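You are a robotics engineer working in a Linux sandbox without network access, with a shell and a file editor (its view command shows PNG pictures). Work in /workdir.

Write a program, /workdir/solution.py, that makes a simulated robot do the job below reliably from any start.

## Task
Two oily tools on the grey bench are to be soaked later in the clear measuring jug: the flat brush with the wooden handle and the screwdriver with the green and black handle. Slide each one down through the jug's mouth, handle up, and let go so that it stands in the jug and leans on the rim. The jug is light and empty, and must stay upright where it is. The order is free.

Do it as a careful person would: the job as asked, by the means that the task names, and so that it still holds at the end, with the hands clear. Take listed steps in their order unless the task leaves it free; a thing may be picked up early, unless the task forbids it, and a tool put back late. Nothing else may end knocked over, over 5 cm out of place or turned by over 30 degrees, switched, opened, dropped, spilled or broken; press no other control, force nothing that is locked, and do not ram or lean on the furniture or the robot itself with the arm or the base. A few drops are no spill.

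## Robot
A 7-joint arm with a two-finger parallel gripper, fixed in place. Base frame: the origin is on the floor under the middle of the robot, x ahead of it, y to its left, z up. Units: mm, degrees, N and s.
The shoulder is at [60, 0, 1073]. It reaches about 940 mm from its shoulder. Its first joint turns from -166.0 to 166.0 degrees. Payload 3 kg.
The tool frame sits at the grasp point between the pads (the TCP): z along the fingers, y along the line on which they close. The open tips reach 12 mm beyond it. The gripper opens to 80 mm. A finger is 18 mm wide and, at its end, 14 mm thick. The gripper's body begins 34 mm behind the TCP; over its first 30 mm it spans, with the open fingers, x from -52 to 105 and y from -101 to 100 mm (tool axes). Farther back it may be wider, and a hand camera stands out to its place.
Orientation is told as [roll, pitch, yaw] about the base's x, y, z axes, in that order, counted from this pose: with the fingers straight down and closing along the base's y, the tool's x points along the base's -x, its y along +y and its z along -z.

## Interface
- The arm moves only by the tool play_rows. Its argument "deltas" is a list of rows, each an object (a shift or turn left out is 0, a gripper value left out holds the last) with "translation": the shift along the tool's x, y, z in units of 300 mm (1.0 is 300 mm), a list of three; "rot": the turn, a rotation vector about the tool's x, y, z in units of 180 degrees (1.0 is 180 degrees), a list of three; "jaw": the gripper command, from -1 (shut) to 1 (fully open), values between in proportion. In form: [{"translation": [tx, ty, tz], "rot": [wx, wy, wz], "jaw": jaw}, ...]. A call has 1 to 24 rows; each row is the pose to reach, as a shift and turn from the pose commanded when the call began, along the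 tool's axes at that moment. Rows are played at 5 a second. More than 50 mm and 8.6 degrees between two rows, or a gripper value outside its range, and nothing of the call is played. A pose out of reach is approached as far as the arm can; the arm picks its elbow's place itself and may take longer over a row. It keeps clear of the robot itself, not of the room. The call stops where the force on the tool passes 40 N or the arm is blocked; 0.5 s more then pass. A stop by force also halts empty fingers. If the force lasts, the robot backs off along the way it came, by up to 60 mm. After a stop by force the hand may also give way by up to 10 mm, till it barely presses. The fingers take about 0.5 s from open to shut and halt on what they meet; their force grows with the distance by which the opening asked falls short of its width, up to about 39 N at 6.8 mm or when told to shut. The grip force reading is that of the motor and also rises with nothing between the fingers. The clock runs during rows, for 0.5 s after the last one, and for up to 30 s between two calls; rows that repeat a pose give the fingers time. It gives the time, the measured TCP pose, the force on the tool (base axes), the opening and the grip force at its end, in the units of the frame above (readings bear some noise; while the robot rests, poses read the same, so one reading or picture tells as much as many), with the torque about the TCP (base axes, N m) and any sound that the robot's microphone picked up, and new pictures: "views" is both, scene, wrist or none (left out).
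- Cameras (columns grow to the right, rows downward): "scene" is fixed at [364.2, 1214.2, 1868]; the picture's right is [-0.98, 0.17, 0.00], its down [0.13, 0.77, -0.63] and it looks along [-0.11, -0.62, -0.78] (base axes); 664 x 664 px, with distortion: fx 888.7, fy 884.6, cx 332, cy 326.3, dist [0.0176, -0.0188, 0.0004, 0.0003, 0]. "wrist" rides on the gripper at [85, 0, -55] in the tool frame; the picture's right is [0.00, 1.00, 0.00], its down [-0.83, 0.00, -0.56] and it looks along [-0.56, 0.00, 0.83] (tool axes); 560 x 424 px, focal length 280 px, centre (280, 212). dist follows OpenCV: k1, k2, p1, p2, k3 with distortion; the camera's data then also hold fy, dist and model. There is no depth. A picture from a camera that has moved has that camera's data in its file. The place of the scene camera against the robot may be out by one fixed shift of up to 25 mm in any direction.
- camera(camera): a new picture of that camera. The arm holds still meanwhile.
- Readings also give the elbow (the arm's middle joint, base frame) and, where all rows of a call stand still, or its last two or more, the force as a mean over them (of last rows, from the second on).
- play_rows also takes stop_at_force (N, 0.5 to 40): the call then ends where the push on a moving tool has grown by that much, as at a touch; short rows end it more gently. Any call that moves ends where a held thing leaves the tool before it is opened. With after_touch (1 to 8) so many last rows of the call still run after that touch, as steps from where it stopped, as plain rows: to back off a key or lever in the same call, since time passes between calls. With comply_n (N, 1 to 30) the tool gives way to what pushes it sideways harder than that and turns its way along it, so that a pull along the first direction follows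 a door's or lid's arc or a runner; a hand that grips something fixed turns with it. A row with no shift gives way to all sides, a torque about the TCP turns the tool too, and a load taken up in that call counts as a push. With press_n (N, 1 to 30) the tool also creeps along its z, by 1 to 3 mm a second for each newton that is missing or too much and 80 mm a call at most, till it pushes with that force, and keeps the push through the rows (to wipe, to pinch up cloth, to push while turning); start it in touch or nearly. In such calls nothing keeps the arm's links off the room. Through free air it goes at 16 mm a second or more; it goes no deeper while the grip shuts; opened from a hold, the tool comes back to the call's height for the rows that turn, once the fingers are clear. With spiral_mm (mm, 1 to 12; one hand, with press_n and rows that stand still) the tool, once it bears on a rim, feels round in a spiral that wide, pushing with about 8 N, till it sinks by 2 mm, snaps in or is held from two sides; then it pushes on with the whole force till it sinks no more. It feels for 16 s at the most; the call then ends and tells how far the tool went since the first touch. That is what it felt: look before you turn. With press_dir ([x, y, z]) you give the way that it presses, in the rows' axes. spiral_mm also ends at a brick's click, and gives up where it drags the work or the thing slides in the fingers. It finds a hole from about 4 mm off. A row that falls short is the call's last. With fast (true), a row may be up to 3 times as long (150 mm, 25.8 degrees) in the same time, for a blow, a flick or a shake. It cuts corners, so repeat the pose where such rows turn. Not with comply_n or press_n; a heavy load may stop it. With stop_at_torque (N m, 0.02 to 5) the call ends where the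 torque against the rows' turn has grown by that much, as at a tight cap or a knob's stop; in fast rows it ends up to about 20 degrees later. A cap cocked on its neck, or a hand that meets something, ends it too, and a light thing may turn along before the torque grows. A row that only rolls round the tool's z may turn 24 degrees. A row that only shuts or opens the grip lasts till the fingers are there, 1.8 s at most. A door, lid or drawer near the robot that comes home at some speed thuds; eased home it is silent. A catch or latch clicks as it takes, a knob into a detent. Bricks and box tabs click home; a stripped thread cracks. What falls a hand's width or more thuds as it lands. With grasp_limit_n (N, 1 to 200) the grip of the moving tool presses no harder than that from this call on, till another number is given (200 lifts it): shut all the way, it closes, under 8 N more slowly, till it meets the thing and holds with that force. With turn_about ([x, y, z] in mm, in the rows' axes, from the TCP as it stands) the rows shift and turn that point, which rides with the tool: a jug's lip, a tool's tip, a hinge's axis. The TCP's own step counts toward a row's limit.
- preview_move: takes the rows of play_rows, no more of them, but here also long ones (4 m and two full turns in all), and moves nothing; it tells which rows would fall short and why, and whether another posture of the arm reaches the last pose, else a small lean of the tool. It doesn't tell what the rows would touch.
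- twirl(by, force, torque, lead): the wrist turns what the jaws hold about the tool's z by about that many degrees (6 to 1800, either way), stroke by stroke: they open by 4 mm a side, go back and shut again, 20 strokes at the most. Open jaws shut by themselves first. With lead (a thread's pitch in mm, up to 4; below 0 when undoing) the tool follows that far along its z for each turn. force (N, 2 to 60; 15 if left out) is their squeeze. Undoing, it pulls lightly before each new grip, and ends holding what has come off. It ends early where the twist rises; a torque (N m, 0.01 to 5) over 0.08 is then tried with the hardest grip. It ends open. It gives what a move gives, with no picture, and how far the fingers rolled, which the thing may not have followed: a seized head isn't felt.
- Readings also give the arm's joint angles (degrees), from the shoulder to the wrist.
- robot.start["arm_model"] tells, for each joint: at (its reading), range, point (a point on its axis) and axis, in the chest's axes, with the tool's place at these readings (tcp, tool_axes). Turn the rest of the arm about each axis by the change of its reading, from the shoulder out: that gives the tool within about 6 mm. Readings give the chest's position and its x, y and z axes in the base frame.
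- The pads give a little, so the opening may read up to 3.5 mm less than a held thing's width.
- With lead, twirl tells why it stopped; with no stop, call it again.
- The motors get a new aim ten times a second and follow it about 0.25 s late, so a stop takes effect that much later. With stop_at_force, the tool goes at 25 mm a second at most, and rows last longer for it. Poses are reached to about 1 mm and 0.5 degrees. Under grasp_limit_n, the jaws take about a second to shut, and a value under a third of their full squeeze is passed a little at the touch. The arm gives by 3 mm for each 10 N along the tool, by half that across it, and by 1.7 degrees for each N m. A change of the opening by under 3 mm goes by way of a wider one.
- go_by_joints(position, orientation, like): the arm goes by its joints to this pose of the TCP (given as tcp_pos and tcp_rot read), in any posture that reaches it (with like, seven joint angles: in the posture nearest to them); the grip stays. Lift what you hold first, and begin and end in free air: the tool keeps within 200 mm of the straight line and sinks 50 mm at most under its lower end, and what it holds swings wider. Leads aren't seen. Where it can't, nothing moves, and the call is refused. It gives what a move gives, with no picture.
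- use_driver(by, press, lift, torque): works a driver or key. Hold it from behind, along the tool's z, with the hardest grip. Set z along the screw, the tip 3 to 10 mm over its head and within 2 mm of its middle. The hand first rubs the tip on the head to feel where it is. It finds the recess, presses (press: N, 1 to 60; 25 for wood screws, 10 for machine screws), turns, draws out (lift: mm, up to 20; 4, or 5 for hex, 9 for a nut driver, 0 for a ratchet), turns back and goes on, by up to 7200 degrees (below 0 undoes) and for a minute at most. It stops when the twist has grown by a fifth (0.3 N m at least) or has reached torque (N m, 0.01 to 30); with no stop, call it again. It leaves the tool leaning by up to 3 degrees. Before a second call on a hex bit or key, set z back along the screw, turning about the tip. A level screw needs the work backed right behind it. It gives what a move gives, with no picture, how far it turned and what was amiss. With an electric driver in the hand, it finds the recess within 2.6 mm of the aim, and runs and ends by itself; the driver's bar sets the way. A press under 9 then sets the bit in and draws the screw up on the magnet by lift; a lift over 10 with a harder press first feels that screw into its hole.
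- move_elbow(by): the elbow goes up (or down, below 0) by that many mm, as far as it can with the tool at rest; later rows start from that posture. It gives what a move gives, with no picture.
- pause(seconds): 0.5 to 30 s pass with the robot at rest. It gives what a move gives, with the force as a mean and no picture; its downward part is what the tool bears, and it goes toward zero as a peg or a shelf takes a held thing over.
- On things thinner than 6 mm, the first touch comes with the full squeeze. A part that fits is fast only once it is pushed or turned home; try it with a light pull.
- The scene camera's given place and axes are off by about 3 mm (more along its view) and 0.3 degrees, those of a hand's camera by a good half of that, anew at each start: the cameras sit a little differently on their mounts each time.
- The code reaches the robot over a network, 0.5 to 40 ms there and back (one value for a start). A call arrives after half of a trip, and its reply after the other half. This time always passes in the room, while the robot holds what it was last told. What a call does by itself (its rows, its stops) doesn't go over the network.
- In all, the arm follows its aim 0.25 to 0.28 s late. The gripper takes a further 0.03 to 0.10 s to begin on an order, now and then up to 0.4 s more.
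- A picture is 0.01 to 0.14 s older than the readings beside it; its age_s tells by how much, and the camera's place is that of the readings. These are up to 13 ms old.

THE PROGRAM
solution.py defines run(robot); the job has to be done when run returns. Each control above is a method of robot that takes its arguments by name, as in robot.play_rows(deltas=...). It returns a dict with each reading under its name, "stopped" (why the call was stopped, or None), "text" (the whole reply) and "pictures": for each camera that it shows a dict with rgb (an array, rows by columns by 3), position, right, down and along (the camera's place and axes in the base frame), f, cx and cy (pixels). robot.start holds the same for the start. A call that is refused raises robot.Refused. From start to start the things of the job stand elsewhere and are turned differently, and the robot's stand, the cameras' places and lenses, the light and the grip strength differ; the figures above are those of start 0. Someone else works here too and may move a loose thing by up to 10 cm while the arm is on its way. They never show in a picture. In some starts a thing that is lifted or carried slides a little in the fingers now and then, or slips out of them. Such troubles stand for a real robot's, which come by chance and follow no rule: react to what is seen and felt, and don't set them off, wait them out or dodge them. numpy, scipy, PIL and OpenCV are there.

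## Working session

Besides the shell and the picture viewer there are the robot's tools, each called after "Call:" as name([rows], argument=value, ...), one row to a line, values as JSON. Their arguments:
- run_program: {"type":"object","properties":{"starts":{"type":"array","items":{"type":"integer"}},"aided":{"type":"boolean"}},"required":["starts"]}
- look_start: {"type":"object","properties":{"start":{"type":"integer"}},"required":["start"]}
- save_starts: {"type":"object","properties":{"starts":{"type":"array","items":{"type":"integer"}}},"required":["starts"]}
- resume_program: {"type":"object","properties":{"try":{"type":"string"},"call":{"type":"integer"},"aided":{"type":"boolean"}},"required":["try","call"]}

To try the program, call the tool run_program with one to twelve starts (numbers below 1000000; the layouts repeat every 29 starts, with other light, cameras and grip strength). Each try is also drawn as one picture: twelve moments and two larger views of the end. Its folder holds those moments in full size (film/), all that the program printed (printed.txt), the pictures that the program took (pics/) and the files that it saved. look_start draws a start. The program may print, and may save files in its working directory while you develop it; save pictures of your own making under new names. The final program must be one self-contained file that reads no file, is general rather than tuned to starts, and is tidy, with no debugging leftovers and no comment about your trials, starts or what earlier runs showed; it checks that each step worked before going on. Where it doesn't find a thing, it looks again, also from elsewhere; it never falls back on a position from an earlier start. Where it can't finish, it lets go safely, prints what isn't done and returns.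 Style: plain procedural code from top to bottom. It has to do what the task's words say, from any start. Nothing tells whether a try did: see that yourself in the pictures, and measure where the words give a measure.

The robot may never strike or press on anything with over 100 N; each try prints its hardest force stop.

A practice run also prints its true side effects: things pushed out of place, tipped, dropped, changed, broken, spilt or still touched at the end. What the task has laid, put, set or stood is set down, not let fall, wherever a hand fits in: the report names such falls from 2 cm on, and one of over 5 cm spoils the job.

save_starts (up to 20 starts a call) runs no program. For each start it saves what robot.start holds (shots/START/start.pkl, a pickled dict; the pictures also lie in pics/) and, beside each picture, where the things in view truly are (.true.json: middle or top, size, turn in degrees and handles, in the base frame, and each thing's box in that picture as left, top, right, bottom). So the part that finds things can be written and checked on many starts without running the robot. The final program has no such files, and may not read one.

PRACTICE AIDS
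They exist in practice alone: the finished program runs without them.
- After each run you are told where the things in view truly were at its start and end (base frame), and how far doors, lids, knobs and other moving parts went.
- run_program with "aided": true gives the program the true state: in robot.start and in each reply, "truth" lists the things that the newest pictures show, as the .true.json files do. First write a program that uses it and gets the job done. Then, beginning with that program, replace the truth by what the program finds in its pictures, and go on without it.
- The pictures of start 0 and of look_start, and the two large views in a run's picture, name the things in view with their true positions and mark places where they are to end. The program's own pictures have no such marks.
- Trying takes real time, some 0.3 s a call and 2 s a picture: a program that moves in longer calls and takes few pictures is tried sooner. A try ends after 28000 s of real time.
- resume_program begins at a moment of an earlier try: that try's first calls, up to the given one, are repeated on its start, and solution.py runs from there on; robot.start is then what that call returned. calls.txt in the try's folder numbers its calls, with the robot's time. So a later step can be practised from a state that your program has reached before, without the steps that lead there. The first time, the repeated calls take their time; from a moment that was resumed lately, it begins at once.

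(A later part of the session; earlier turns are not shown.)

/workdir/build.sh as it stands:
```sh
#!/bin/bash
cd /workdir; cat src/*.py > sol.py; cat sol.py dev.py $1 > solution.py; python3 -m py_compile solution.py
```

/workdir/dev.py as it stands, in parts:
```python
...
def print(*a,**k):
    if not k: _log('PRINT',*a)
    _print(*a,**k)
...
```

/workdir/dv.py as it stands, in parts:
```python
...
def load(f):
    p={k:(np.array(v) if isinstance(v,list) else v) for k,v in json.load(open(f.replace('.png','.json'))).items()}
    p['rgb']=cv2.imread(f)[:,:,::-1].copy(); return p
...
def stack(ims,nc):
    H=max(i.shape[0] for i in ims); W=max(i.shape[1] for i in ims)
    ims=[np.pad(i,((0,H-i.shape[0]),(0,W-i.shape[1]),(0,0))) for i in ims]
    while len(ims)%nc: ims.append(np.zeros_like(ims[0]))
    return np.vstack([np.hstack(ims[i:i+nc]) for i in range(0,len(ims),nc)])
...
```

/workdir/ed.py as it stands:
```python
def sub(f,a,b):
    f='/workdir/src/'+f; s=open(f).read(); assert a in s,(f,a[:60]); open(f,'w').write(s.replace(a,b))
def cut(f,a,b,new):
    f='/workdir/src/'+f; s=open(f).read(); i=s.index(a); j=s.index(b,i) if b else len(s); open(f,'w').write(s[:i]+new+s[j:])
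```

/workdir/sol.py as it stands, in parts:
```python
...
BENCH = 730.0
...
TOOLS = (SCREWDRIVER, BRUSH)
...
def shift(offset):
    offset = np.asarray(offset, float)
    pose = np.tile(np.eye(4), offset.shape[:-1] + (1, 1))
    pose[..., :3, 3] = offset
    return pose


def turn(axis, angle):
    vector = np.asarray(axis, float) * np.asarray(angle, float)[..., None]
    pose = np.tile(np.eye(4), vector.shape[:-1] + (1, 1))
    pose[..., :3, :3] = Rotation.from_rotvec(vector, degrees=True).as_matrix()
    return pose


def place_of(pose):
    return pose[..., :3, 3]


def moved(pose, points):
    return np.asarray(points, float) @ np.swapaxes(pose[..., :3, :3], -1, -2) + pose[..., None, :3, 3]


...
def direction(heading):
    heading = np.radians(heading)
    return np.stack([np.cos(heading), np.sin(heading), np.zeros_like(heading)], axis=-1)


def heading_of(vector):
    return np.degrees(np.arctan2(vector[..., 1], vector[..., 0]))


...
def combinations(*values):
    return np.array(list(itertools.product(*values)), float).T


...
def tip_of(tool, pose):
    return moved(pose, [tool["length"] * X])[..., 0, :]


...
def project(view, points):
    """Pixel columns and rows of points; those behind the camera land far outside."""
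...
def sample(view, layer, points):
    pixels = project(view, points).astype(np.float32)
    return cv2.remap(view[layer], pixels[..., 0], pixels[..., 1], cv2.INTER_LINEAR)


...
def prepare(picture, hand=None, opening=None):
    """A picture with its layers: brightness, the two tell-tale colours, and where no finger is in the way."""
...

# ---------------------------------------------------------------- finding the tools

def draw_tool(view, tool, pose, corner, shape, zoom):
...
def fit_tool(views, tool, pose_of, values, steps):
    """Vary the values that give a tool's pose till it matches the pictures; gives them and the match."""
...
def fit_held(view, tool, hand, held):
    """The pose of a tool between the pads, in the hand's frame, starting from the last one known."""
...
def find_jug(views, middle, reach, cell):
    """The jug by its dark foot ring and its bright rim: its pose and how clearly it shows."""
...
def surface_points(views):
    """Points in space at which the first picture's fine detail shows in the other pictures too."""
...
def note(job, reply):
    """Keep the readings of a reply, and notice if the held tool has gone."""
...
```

```bash
cd /workdir && cat > t_eye.py <<'E'
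import pickle,sys
from sol import *
from dv import stack
ims=[]
for s in (0,1,2,4,8,9):
    st=pickle.load(open('shots/%d/start.pkl'%s,'rb')); job={'holding':None}; note(job,{**st,'stopped':None})
    w=st['pictures']['wrist']; H=np.linalg.inv(job['hand'])
    print(s,moved(H,[w['position']])[0].round(1),(H[:3,:3]@w['along']).round(4),(H[:3,:3]@w['right']).round(4),w['f'],w['cx'],w['cy'],st['width'])
    im=cv2.resize(w['rgb'][250:,60:500,::-1],None,fx=1.5,fy=1.5,interpolation=cv2.INTER_CUBIC)
    for sgn in (1,-1):
      for p in combinations((-9,9),(40*sgn,54*sgn),(12,)).T:
        q=(project(w,moved(job['hand'],[p]))[0]-[60,250]+0.5)*1.5; cv2.circle(im,tuple(int(a) for a in q),2,(0,0,255),-1)
    ims.append(im)
cv2.imwrite('v/a.png',stack(ims,2))
E
python3 t_eye.py
```

```text
0 [ 84.5   0.7 -55.1] [-5.624e-01 -2.000e-04  8.268e-01] [-1.e-03  1.e+00 -4.e-04] 280.4 280.0 212.0 80.0
1 [ 85.    0.6 -55.2] [-5.623e-01  5.000e-04  8.270e-01] [-1.e-04  1.e+00 -8.e-04] 280.4 280.0 212.0 80.1
2 [ 84.8   0.5 -55.2] [-5.612e-01 -1.000e-04  8.277e-01] [0.e+00 1.e+00 2.e-04] 280.4 280.0 212.0 80.1
4 [ 85.3   0.6 -55. ] [-0.5616  0.001   0.8274] [ 1.1e-03  1.0e+00 -6.0e-04] 280.4 280.0 212.0 80.1
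8 [ 85.4   0.8 -55.4] [-0.5624 -0.0011  0.8269] [-1.3e-03  1.0e+00  4.0e-04] 280.4 280.0 212.0 80.1
9 [ 85.    0.7 -55.1] [-0.5619 -0.0012  0.8273] [-1.4e-03  1.0e+00  5.0e-04] 280.4 280.0 212.0 79.9
```

View /workdir/v/a.png

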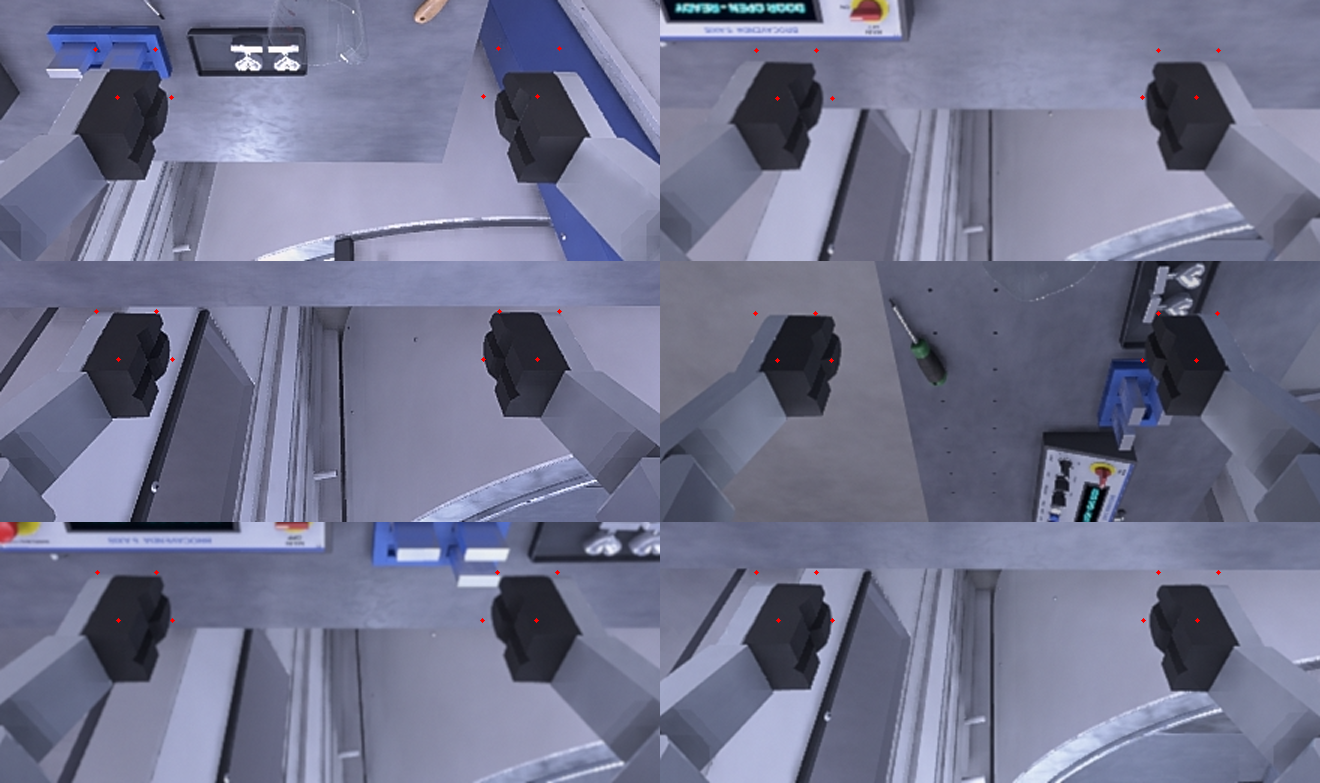

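```bash
cd /workdir && cat > t_eye2.py <<'E'
import pickle,sys
from sol import *
G=[]
for s in range(100):
    st=pickle.load(open('shots/%d/start.pkl'%s,'rb')); G.append(np.log(st['pictures']['wrist']['rgb'].mean(2).astype(np.float32)+10))
out=[]
for box in ((100,280,190,380),(375,280,465,380)):
    x0,y0,x1,y1=box
    T=G[2][y0:y1,x0:x1].copy()
    for it in range(3):
        Ts=cv2.GaussianBlur(T,(0,0),1); dark=(Ts<np.percentile(Ts,5)+0.55).astype(np.uint8); mask=cv2.dilate(dark,np.ones((7,7)))
        offs=[];al=[]
        for g in G:
            r=cv2.matchTemplate(np.minimum(g[y0-20:y1+20,x0-20:x1+20],np.percentile(g[y0:y1,x0:x1],8)+0.8).astype(np.float32),np.minimum(T,np.percentile(T,8)+0.8).astype(np.float32),cv2.TM_CCOEFF_NORMED,mask=mask)
            r=cv2.resize(r,None,fx=8,fy=8,interpolation=cv2.INTER_CUBIC); j,i=np.unravel_index(r.argmax(),r.shape); offs.append(((i+.5)/8-.5-20,(j+.5)/8-.5-20))
        offs=np.array(offs); offs-=offs.mean(0)
        al=[cv2.warpAffine(g,np.float32([[1,0,-o[0]],[0,1,-o[1]]]),(560,424)) for g,o in zip(G,offs)]
        T=np.mean(al,0)[y0:y1,x0:x1]
    print(offs.std(0),np.abs(offs).max(0)); out.append((T,offs))
pickle.dump(out,open('pads.pkl','wb'))
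im=np.hstack([cv2.resize(np.clip((T-3.2)*130,0,255).astype(np.uint8),None,fx=7,fy=7,interpolation=cv2.INTER_CUBIC) for T,_ in out]); im=cv2.cvtColor(im,cv2.COLOR_GRAY2BGR)
for k,(x0,y0) in enumerate(((100,280),(375,280))):
    for x in range(x0//10*10+10,x0+90,10): cv2.putText(im,str(x),(int((x-x0+.5)*7)+630*k-10,12),0,0.4,(0,0,255)); im[15::14,int((x-x0+.5)*7)+630*k]=(0,0,255)
    for y in range(290,380,10): cv2.putText(im,str(y),(630*k,int((y-y0+.5)*7)),0,0.4,(0,0,255)); im[int((y-y0+.5)*7),::14]=(0,0,255)
cv2.imwrite('v/a.png',im)
a,b=out[0][1],out[1][1]; print('v diff',(a[:,1]-b[:,1]).std(),'spacing',(b[:,0]-a[:,0]).std(), (b-a)[[0,1,2,4,5,8,9],0])
E
python3 t_eye2.py
```

```text
[4.19068461 3.30997994] [12.79     8.23875]
[4.01348197 3.59223533] [9.605   9.41125]
v diff 0.752034739889056 spacing 5.877704696563106 [ 10.48    5.23   -3.395 -12.27    1.355   3.105   0.98 ]
```

View /workdir/v/a.png

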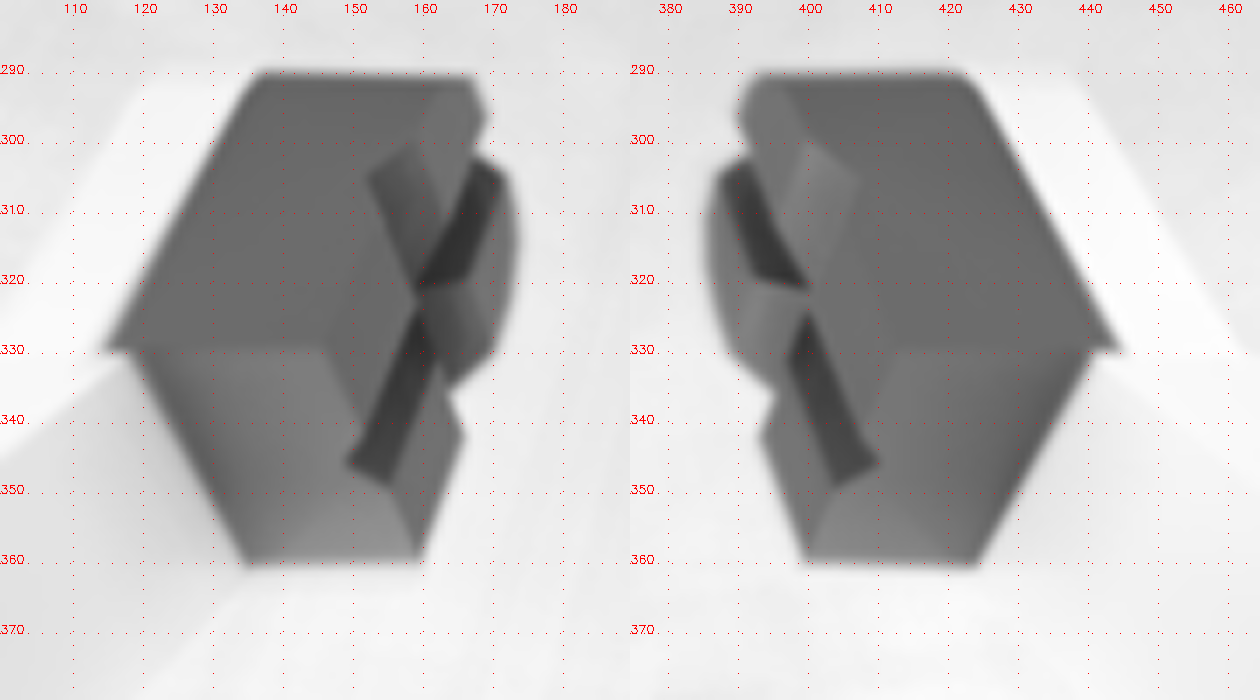

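```bash
cd /workdir && python3 - <<'E'
from ed import *
sub('30_vision.py','''# ---------------------------------------------------------------- finding the tools
''','''def mount_error(view, hand, opening):
    """How far the hand camera sits from its given place, in the tool frame, told by the outline of the dark pads."""
    corners = np.array([(9, 0, 9.2), (9, 9, 9.2), (9, 9, -5.7), (-9, 8.7, -5.6), (-9, 0, -5.6)])
    normals = np.array([(0, 0, 1), (0, 1, 0), (0, 1, 0), (0, 0, -1)])
    outline = np.linspace(corners[:-1], corners[1:], 12)[2:-2] + opening / 2 * Y

    def contrast(errors, step):
        outside, inside = (sample(view, "grey", moved(hand @ shift(-errors), np.vstack(
            [(outline + way * step * normals).reshape(-1, 3) * (1, side, 1) for side in (1, -1)]))) for way in (1, -1))
        return np.clip(outside - inside, -0.2, 0.9).mean(1) - 0.3 * inside.mean(1)

    error = np.zeros(3)
    for step, count in ((1.5, 7), (0.6, 4), (0.25, 4)):
        trials = error + step * combinations(*[range(-count, count + 1)] * 3).T
        error = trials[contrast(trials, max(step, 0.5)).argmax()]
    return error


# ---------------------------------------------------------------- finding the tools
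''')
E
./build.sh; cat > t_eye3.py <<'E'
import pickle,sys,time
from sol import *
P=pickle.load(open('pads.pkl','rb')); a,b=P[0][1],P[1][1]
R=np.array([[0,1,0],[-0.827,0,-0.562],[-0.562,0,0.827]])
E=[]
for s in range(100):
    st=pickle.load(open('shots/%d/start.pkl'%s,'rb')); job={'holding':None}; note(job,{**st,'stopped':None})
    t=time.time(); E.append(mount_error(prepare(st['pictures']['wrist']),job['hand'],job['opening'])); t=time.time()-t
E=np.array(E); C=E@R.T; print(t,'mean',C.mean(0).round(2),'sd',C.std(0).round(2),'max',np.abs(C).max(0).round(1))
A=np.c_[a,b,np.ones(100)]; res=C-A@np.linalg.lstsq(A,C,rcond=None)[0]; print('res',res.std(0).round(2),np.abs(res).max(0).round(2))
for s in (0,1,2,4,5,8,9): print(s,C[s].round(1))
# effect on logged surveys
for run,s in (('011_start0',0),('012_start1',1),('012_start2',2),('012_start4',4),('012_start5',5),('012_start8',8),('012_start9',9)):
    D=pickle.load(open('runs/%s/dev.pkl'%run,'rb')); out=[]
    for on in (0,1):
        vs=[prepare({**d['pic'],'position':d['pic']['position']+on*d['hand'][:3,:3]@E[s]},d['hand'],d['opening']) for d in D['views'][:4]]
        j=D['views'][0]['truth']['measuring jug']; ax=np.array(j['centre'])-14.5*direction(j['yaw'])
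        jug,c=find_jug(vs,ax,200,1.0); pts=surface_points(vs); z=pts[np.abs(pts[:,2]-BENCH)<12,2].mean()-BENCH
        out.append('%.2f %s %d bench %.1f'%(c,(place_of(jug)-ax)[:2].round(1),(heading_of(jug[:3,0])-j['yaw']+180)%360-180,z))
    print(run,' | '.join(out))
E
python3 t_eye3.py
```

```text
0.039353132247924805 mean [ 0.07 -0.04 -0.34] sd [1.05 1.15 2.06] max [3.  3.4 5.1]
res [0.48 0.43 0.36] [1.23 1.11 1.48]
0 [-1.  -1.8  2.8]
1 [ 0.9 -0.2  1.4]
2 [ 0.4  1.4 -1.6]
4 [-1.5  0.5 -5.1]
5 [-0.4 -0.9 -0.3]
8 [-0.9  1.9  1. ]
9 [-0.6 -0.2  0.2]
011_start0 0.38 [4. 2.] 0 bench 3.4 | 0.38 [2. 1.] 0 bench 1.8
012_start1 0.35 [-1.  0.] -1 bench 3.8 | 0.38 [0. 1.] -1 bench 2.9
012_start2 0.34 [-2. -1.] -6 bench 0.3 | 0.41 [0. 0.] -1 bench 1.3
012_start4 0.16 [2. 1.] -71 bench -2.2 | 0.39 [-2.  1.] -1 bench 1.1
012_start5 0.39 [2. 1.] 2 bench 2.8 | 0.39 [1. 0.] 2 bench 2.9
012_start8 0.41 [2. 1.] 0 bench 2.7 | 0.41 [0. 1.] 0 bench 2.3
012_start9 0.41 [1. 1.] -1 bench 0.9 | 0.41 [1. 0.] -1 bench 0.8
```

```bash
cd /workdir && cat > t_eye4.py <<'E'
import pickle,sys,time
from sol import *
P=pickle.load(open('pads.pkl','rb')); a,b=P[0][1],P[1][1]
R=np.array([[0,1,0],[-0.827,0,-0.562],[-0.562,0,0.827]])
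V=[]
for s in range(100):
    st=pickle.load(open('shots/%d/start.pkl'%s,'rb')); job={'holding':None}; note(job,{**st,'stopped':None}); v=prepare(st['pictures']['wrist']); V.append(({k:v[k] for k in ('grey','position','right','down','along','f','cx','cy')},job['hand'],job['opening']))
def me(view,hand,opening,hi,w,stages):
    corners = np.array([(9, 0, 9.2), (9, 9, 9.2), (9, 9, -5.7), (-9, 8.7, -5.6), (-9, 0, -5.6)])
    normals = np.array([(0, 0, 1), (0, 1, 0), (0, 1, 0), (0, 0, -1)])
    outline = np.linspace(corners[:-1], corners[1:], 12)[2:-2] + opening / 2 * Y
    def contrast(errors, step):
        outside, inside = (sample(view, "grey", moved(hand @ shift(-errors), np.vstack(
            [(outline + way * step * normals).reshape(-1, 3) * (1, side, 1) for side in (1, -1)]))) for way in (1, -1))
        return np.clip(outside - inside, -0.2, hi).mean(1) - w * inside.mean(1)
    error = np.zeros(3)
    for step, count,m in stages:
        trials = error + step * combinations(*[range(-count, count + 1)] * 3).T
        error = trials[contrast(trials, m).argmax()]
    return error
for hi,w,st in ((9,0,((1.2,8,1.2),(0.3,6,0.3))),(9,0.3,((1.2,8,1.2),(0.3,6,0.3))),(9,0,((1.2,8,1.2),(0.25,7,0.15))),(9,0,((0.7,12,0.7),(0.2,5,0.2)))):
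    C=np.array([me(*v,hi,w,st) for v in V])@R.T
    A=np.c_[a,b,np.ones(100)]; res=C-A@np.linalg.lstsq(A,C,rcond=None)[0]; print(hi,w,st,'mean',C.mean(0).round(2),'res',res.std(0).round(2),np.abs(res).max(0).round(2))
E
python3 t_eye4.py
```

```text
9 0 ((1.2, 8, 1.2), (0.3, 6, 0.3)) mean [ 0.06  0.02 -0.24] res [0.48 0.44 0.41] [1.07 1.24 1.56]
9 0.3 ((1.2, 8, 1.2), (0.3, 6, 0.3)) mean [ 0.1  -0.11 -0.5 ] res [0.49 0.43 0.41] [1.24 1.18 1.33]
9 0 ((1.2, 8, 1.2), (0.25, 7, 0.15)) mean [ 0.04  0.03 -0.19] res [0.51 0.44 0.4 ] [1.17 1.14 1.17]
9 0 ((0.7, 12, 0.7), (0.2, 5, 0.2)) mean [ 0.07  0.03 -0.23] res [0.5  0.44 0.37] [1.12 1.21 1.17]
```

```bash
cd /workdir && python3 - <<'E'
from ed import *
cut('30_vision.py','    def contrast(errors, step):','# ---------------------------------------------------------------- finding the tools','''    error = np.zeros(3)
    for step, count in ((1.2, 8), (0.3, 6)):
        trials = error + step * combinations(*[range(-count, count + 1)] * 3).T
        outside, inside = (sample(view, "grey", moved(hand @ shift(-trials), np.vstack(
            [(outline + way * step * normals).reshape(-1, 3) * (1, side, 1) for side in (1, -1)]))) for way in (1, -1))
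        error = trials[np.maximum(outside - inside, -0.2).mean(1).argmax()]
    return error


''')
sub('30_vision.py','''opening / 2 * Y

    error''','''opening / 2 * Y
    error''')
E
./build.sh; cat > t_held2.py <<'E'
import sys,pickle,glob,time
from sol import *
import sol
N={'screwdriver':'cross screwdriver','brush':'chip brush'}
T={t['name']:t for t in TOOLS}
def track(view,tool,hand,seen,dofs):
    names=['swung','aside','askew']+dofs; steps=dict(swung=4,aside=1.5,askew=1.5,slim=6,slid=3,sunk=3)
    def pose_of(swung=0,aside=0,askew=0,slim=0,slid=0,sunk=0): return turn(Y,swung)@shift(aside*Y)@turn(Z,askew)@seen@shift(slid*X+sunk*Z)@np.diag([1,1+slim/100,1,1])
    v,m=fit_tool([view],tool,lambda *t:hand@pose_of(**dict(zip(names,t))),np.zeros(len(names)),[steps[n] for n in names])
    v=dict(zip(names,v)); return pose_of(v['swung'],slid=v.get('slid',0),sunk=v.get('sunk',0)),m
E={}; VAR=([],['slid'],['slim'],['slim','slid'])
for run in sys.argv[1:]:
    D=pickle.load(open(run+'/dev.pkl','rb')); ref=None
    st=pickle.load(open('shots/%s/start.pkl'%run.split('start')[1],'rb')); job={'holding':None}; note(job,{**st,'stopped':None}); err=mount_error(prepare(st['pictures']['wrist']),job['hand'],job['opening'])
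    for k,d in enumerate(D['views']):
        if not d['holding']: ref=None; continue
        tool=T[d['holding']]; t=d['truth'].get(N[d['holding']])
        if not t: continue
        H=np.linalg.inv(d['hand']); c=moved(H,[t['centre']])[0]
        v=prepare({**d['pic'],'position':d['pic']['position']+d['hand'][:3,:3]@err},d['hand'],d['opening'])
        if ref is None:
            ref0,m=fit_held(v,tool,d['hand'],d['held']); c0=c; held=d['held']; refs=[track(v,tool,d['hand'],ref0,s)[0] for s in VAR]; ref=1
            print(run[-6:],k+1,tool['name'][:5],'REF %.2f'%m,'abs mid',(ref0[:3,:3].T@(moved(ref0,[tool['length']/2*X])[0]-c)).round(1),'tilt %.1f vs %.1f'%(np.degrees(np.arcsin(ref0[2,0])),np.degrees(np.arcsin(held[2,0]))))
            continue
        if t['foot_top_z'][0]<760 and t['tilt']>30 or (k%3 and 'start1' in run): continue
        ang=np.degrees(np.arctan2(c[2],c[0])-np.arctan2(c0[2],c0[0]))
        true=tip_of(tool,turn(Y,-ang)@held)
        for s,r in zip(VAR,refs):
            p,m=track(v,tool,d['hand'],r,s); est=p@np.linalg.inv(r)@held
            e=held[:3,:3].T@(tip_of(tool,est)-true); E.setdefault((tool['name'],held[2,0]>0.4,str(s)),[]).append(e)
for k,e in sorted(E.items()): e=np.array(e)[:,[0,2]]; print(k,len(e),'rms',np.sqrt((e**2).mean(0)).round(1),'max',np.abs(e).max(0).round(1))
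E
python3 t_held2.py runs/011_start0 runs/012_start* | tail -40
```

```text
start0 15 screw REF 0.93 abs mid [-2.4  0.5 -4.6] tilt 41.1 vs 43.5
start0 37 brush REF 0.96 abs mid [-2.6 -1.  -0.6] tilt 43.2 vs 40.0
start1 15 screw REF 0.93 abs mid [-2.   1.  -5.1] tilt 43.1 vs 43.5
start1 37 brush REF 0.96 abs mid [-2.1  2.3  0.4] tilt 42.2 vs 40.0
start1 75 brush REF 0.96 abs mid [-1.8  1.4  0. ] tilt 42.6 vs 40.0
start1 113 brush REF 0.97 abs mid [-1.5  2.  -0.5] tilt 43.3 vs 40.0
start1 152 brush REF 0.97 abs mid [-2.5  3.1  0.1] tilt 42.3 vs 40.0
start1 190 brush REF 0.97 abs mid [-2.4  1.4  0.1] tilt 42.7 vs 40.0
start2 10 screw REF 0.92 abs mid [-2.8  1.9 -4.4] tilt 41.4 vs 43.5
start2 20 screw REF 0.91 abs mid [-2.9  1.2 -4. ] tilt 41.6 vs 43.5
start2 51 brush REF 0.96 abs mid [-1.9  2.2 -1. ] tilt 43.5 vs 40.0
start2 61 brush REF 0.96 abs mid [-2.   1.8 -0.8] tilt 42.6 vs 40.0
start2 71 brush REF 0.96 abs mid [-1.5  0.9 -1.1] tilt 43.8 vs 40.0
start4 211 screw REF 0.93 abs mid [-3.8 -2.3 -4. ] tilt 21.9 vs 23.5
start5 15 screw REF 0.92 abs mid [-2.6 -1.2 -4.2] tilt 41.7 vs 43.5
start5 37 brush REF 0.96 abs mid [-2.6  0.5  0.3] tilt 41.7 vs 40.0
start5 55 brush REF 0.96 abs mid [-2.3 -0.7 -0.1] tilt 42.7 vs 40.0
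start8 24 screw REF 0.93 abs mid [-3.6 -1.3  3.6] tilt 41.1 vs 43.5
start8 41 brush REF 0.98 abs mid [-2.1  0.4  0.8] tilt -0.1 vs -0.0
start9 15 screw REF 0.94 abs mid [-3.5 -1.9 -3.8] tilt 32.6 vs 33.5
start9 32 brush REF 0.98 abs mid [-2.3  0.5 -1.4] tilt 11.3 vs 10.0
('brush', np.False_, "['slid']") 53 rms [0.9 1.4] max [1.9 4.9]
('brush', np.False_, "['slim', 'slid']") 53 rms [0.8 8.5] max [ 2.1 17.1]
('brush', np.False_, "['slim']") 53 rms [0.2 8.4] max [ 0.7 18.3]
('brush', np.False_, '[]') 53 rms [0.1 2.4] max [0.3 5.1]
('brush', np.True_, "['slid']") 65 rms [1. 5.] max [2.1 8.9]
('brush', np.True_, "['slim', 'slid']") 65 rms [0.8 3.9] max [1.6 7.8]
('brush', np.True_, "['slim']") 65 rms [0.1 2.1] max [0.6 4.4]
('brush', np.True_, '[]') 65 rms [0.2 2.3] max [0.5 4.7]
('screwdriver', np.True_, "['slid']") 32 rms [0.4 2.7] max [1.2 5.2]
('screwdriver', np.True_, "['slim', 'slid']") 32 rms [0.5 1.5] max [1.3 3.1]
('screwdriver', np.True_, "['slim']") 32 rms [0.  2.5] max [0.1 6.2]
('screwdriver', np.True_, '[]') 32 rms [0.  3.3] max [0.1 7.6]
```

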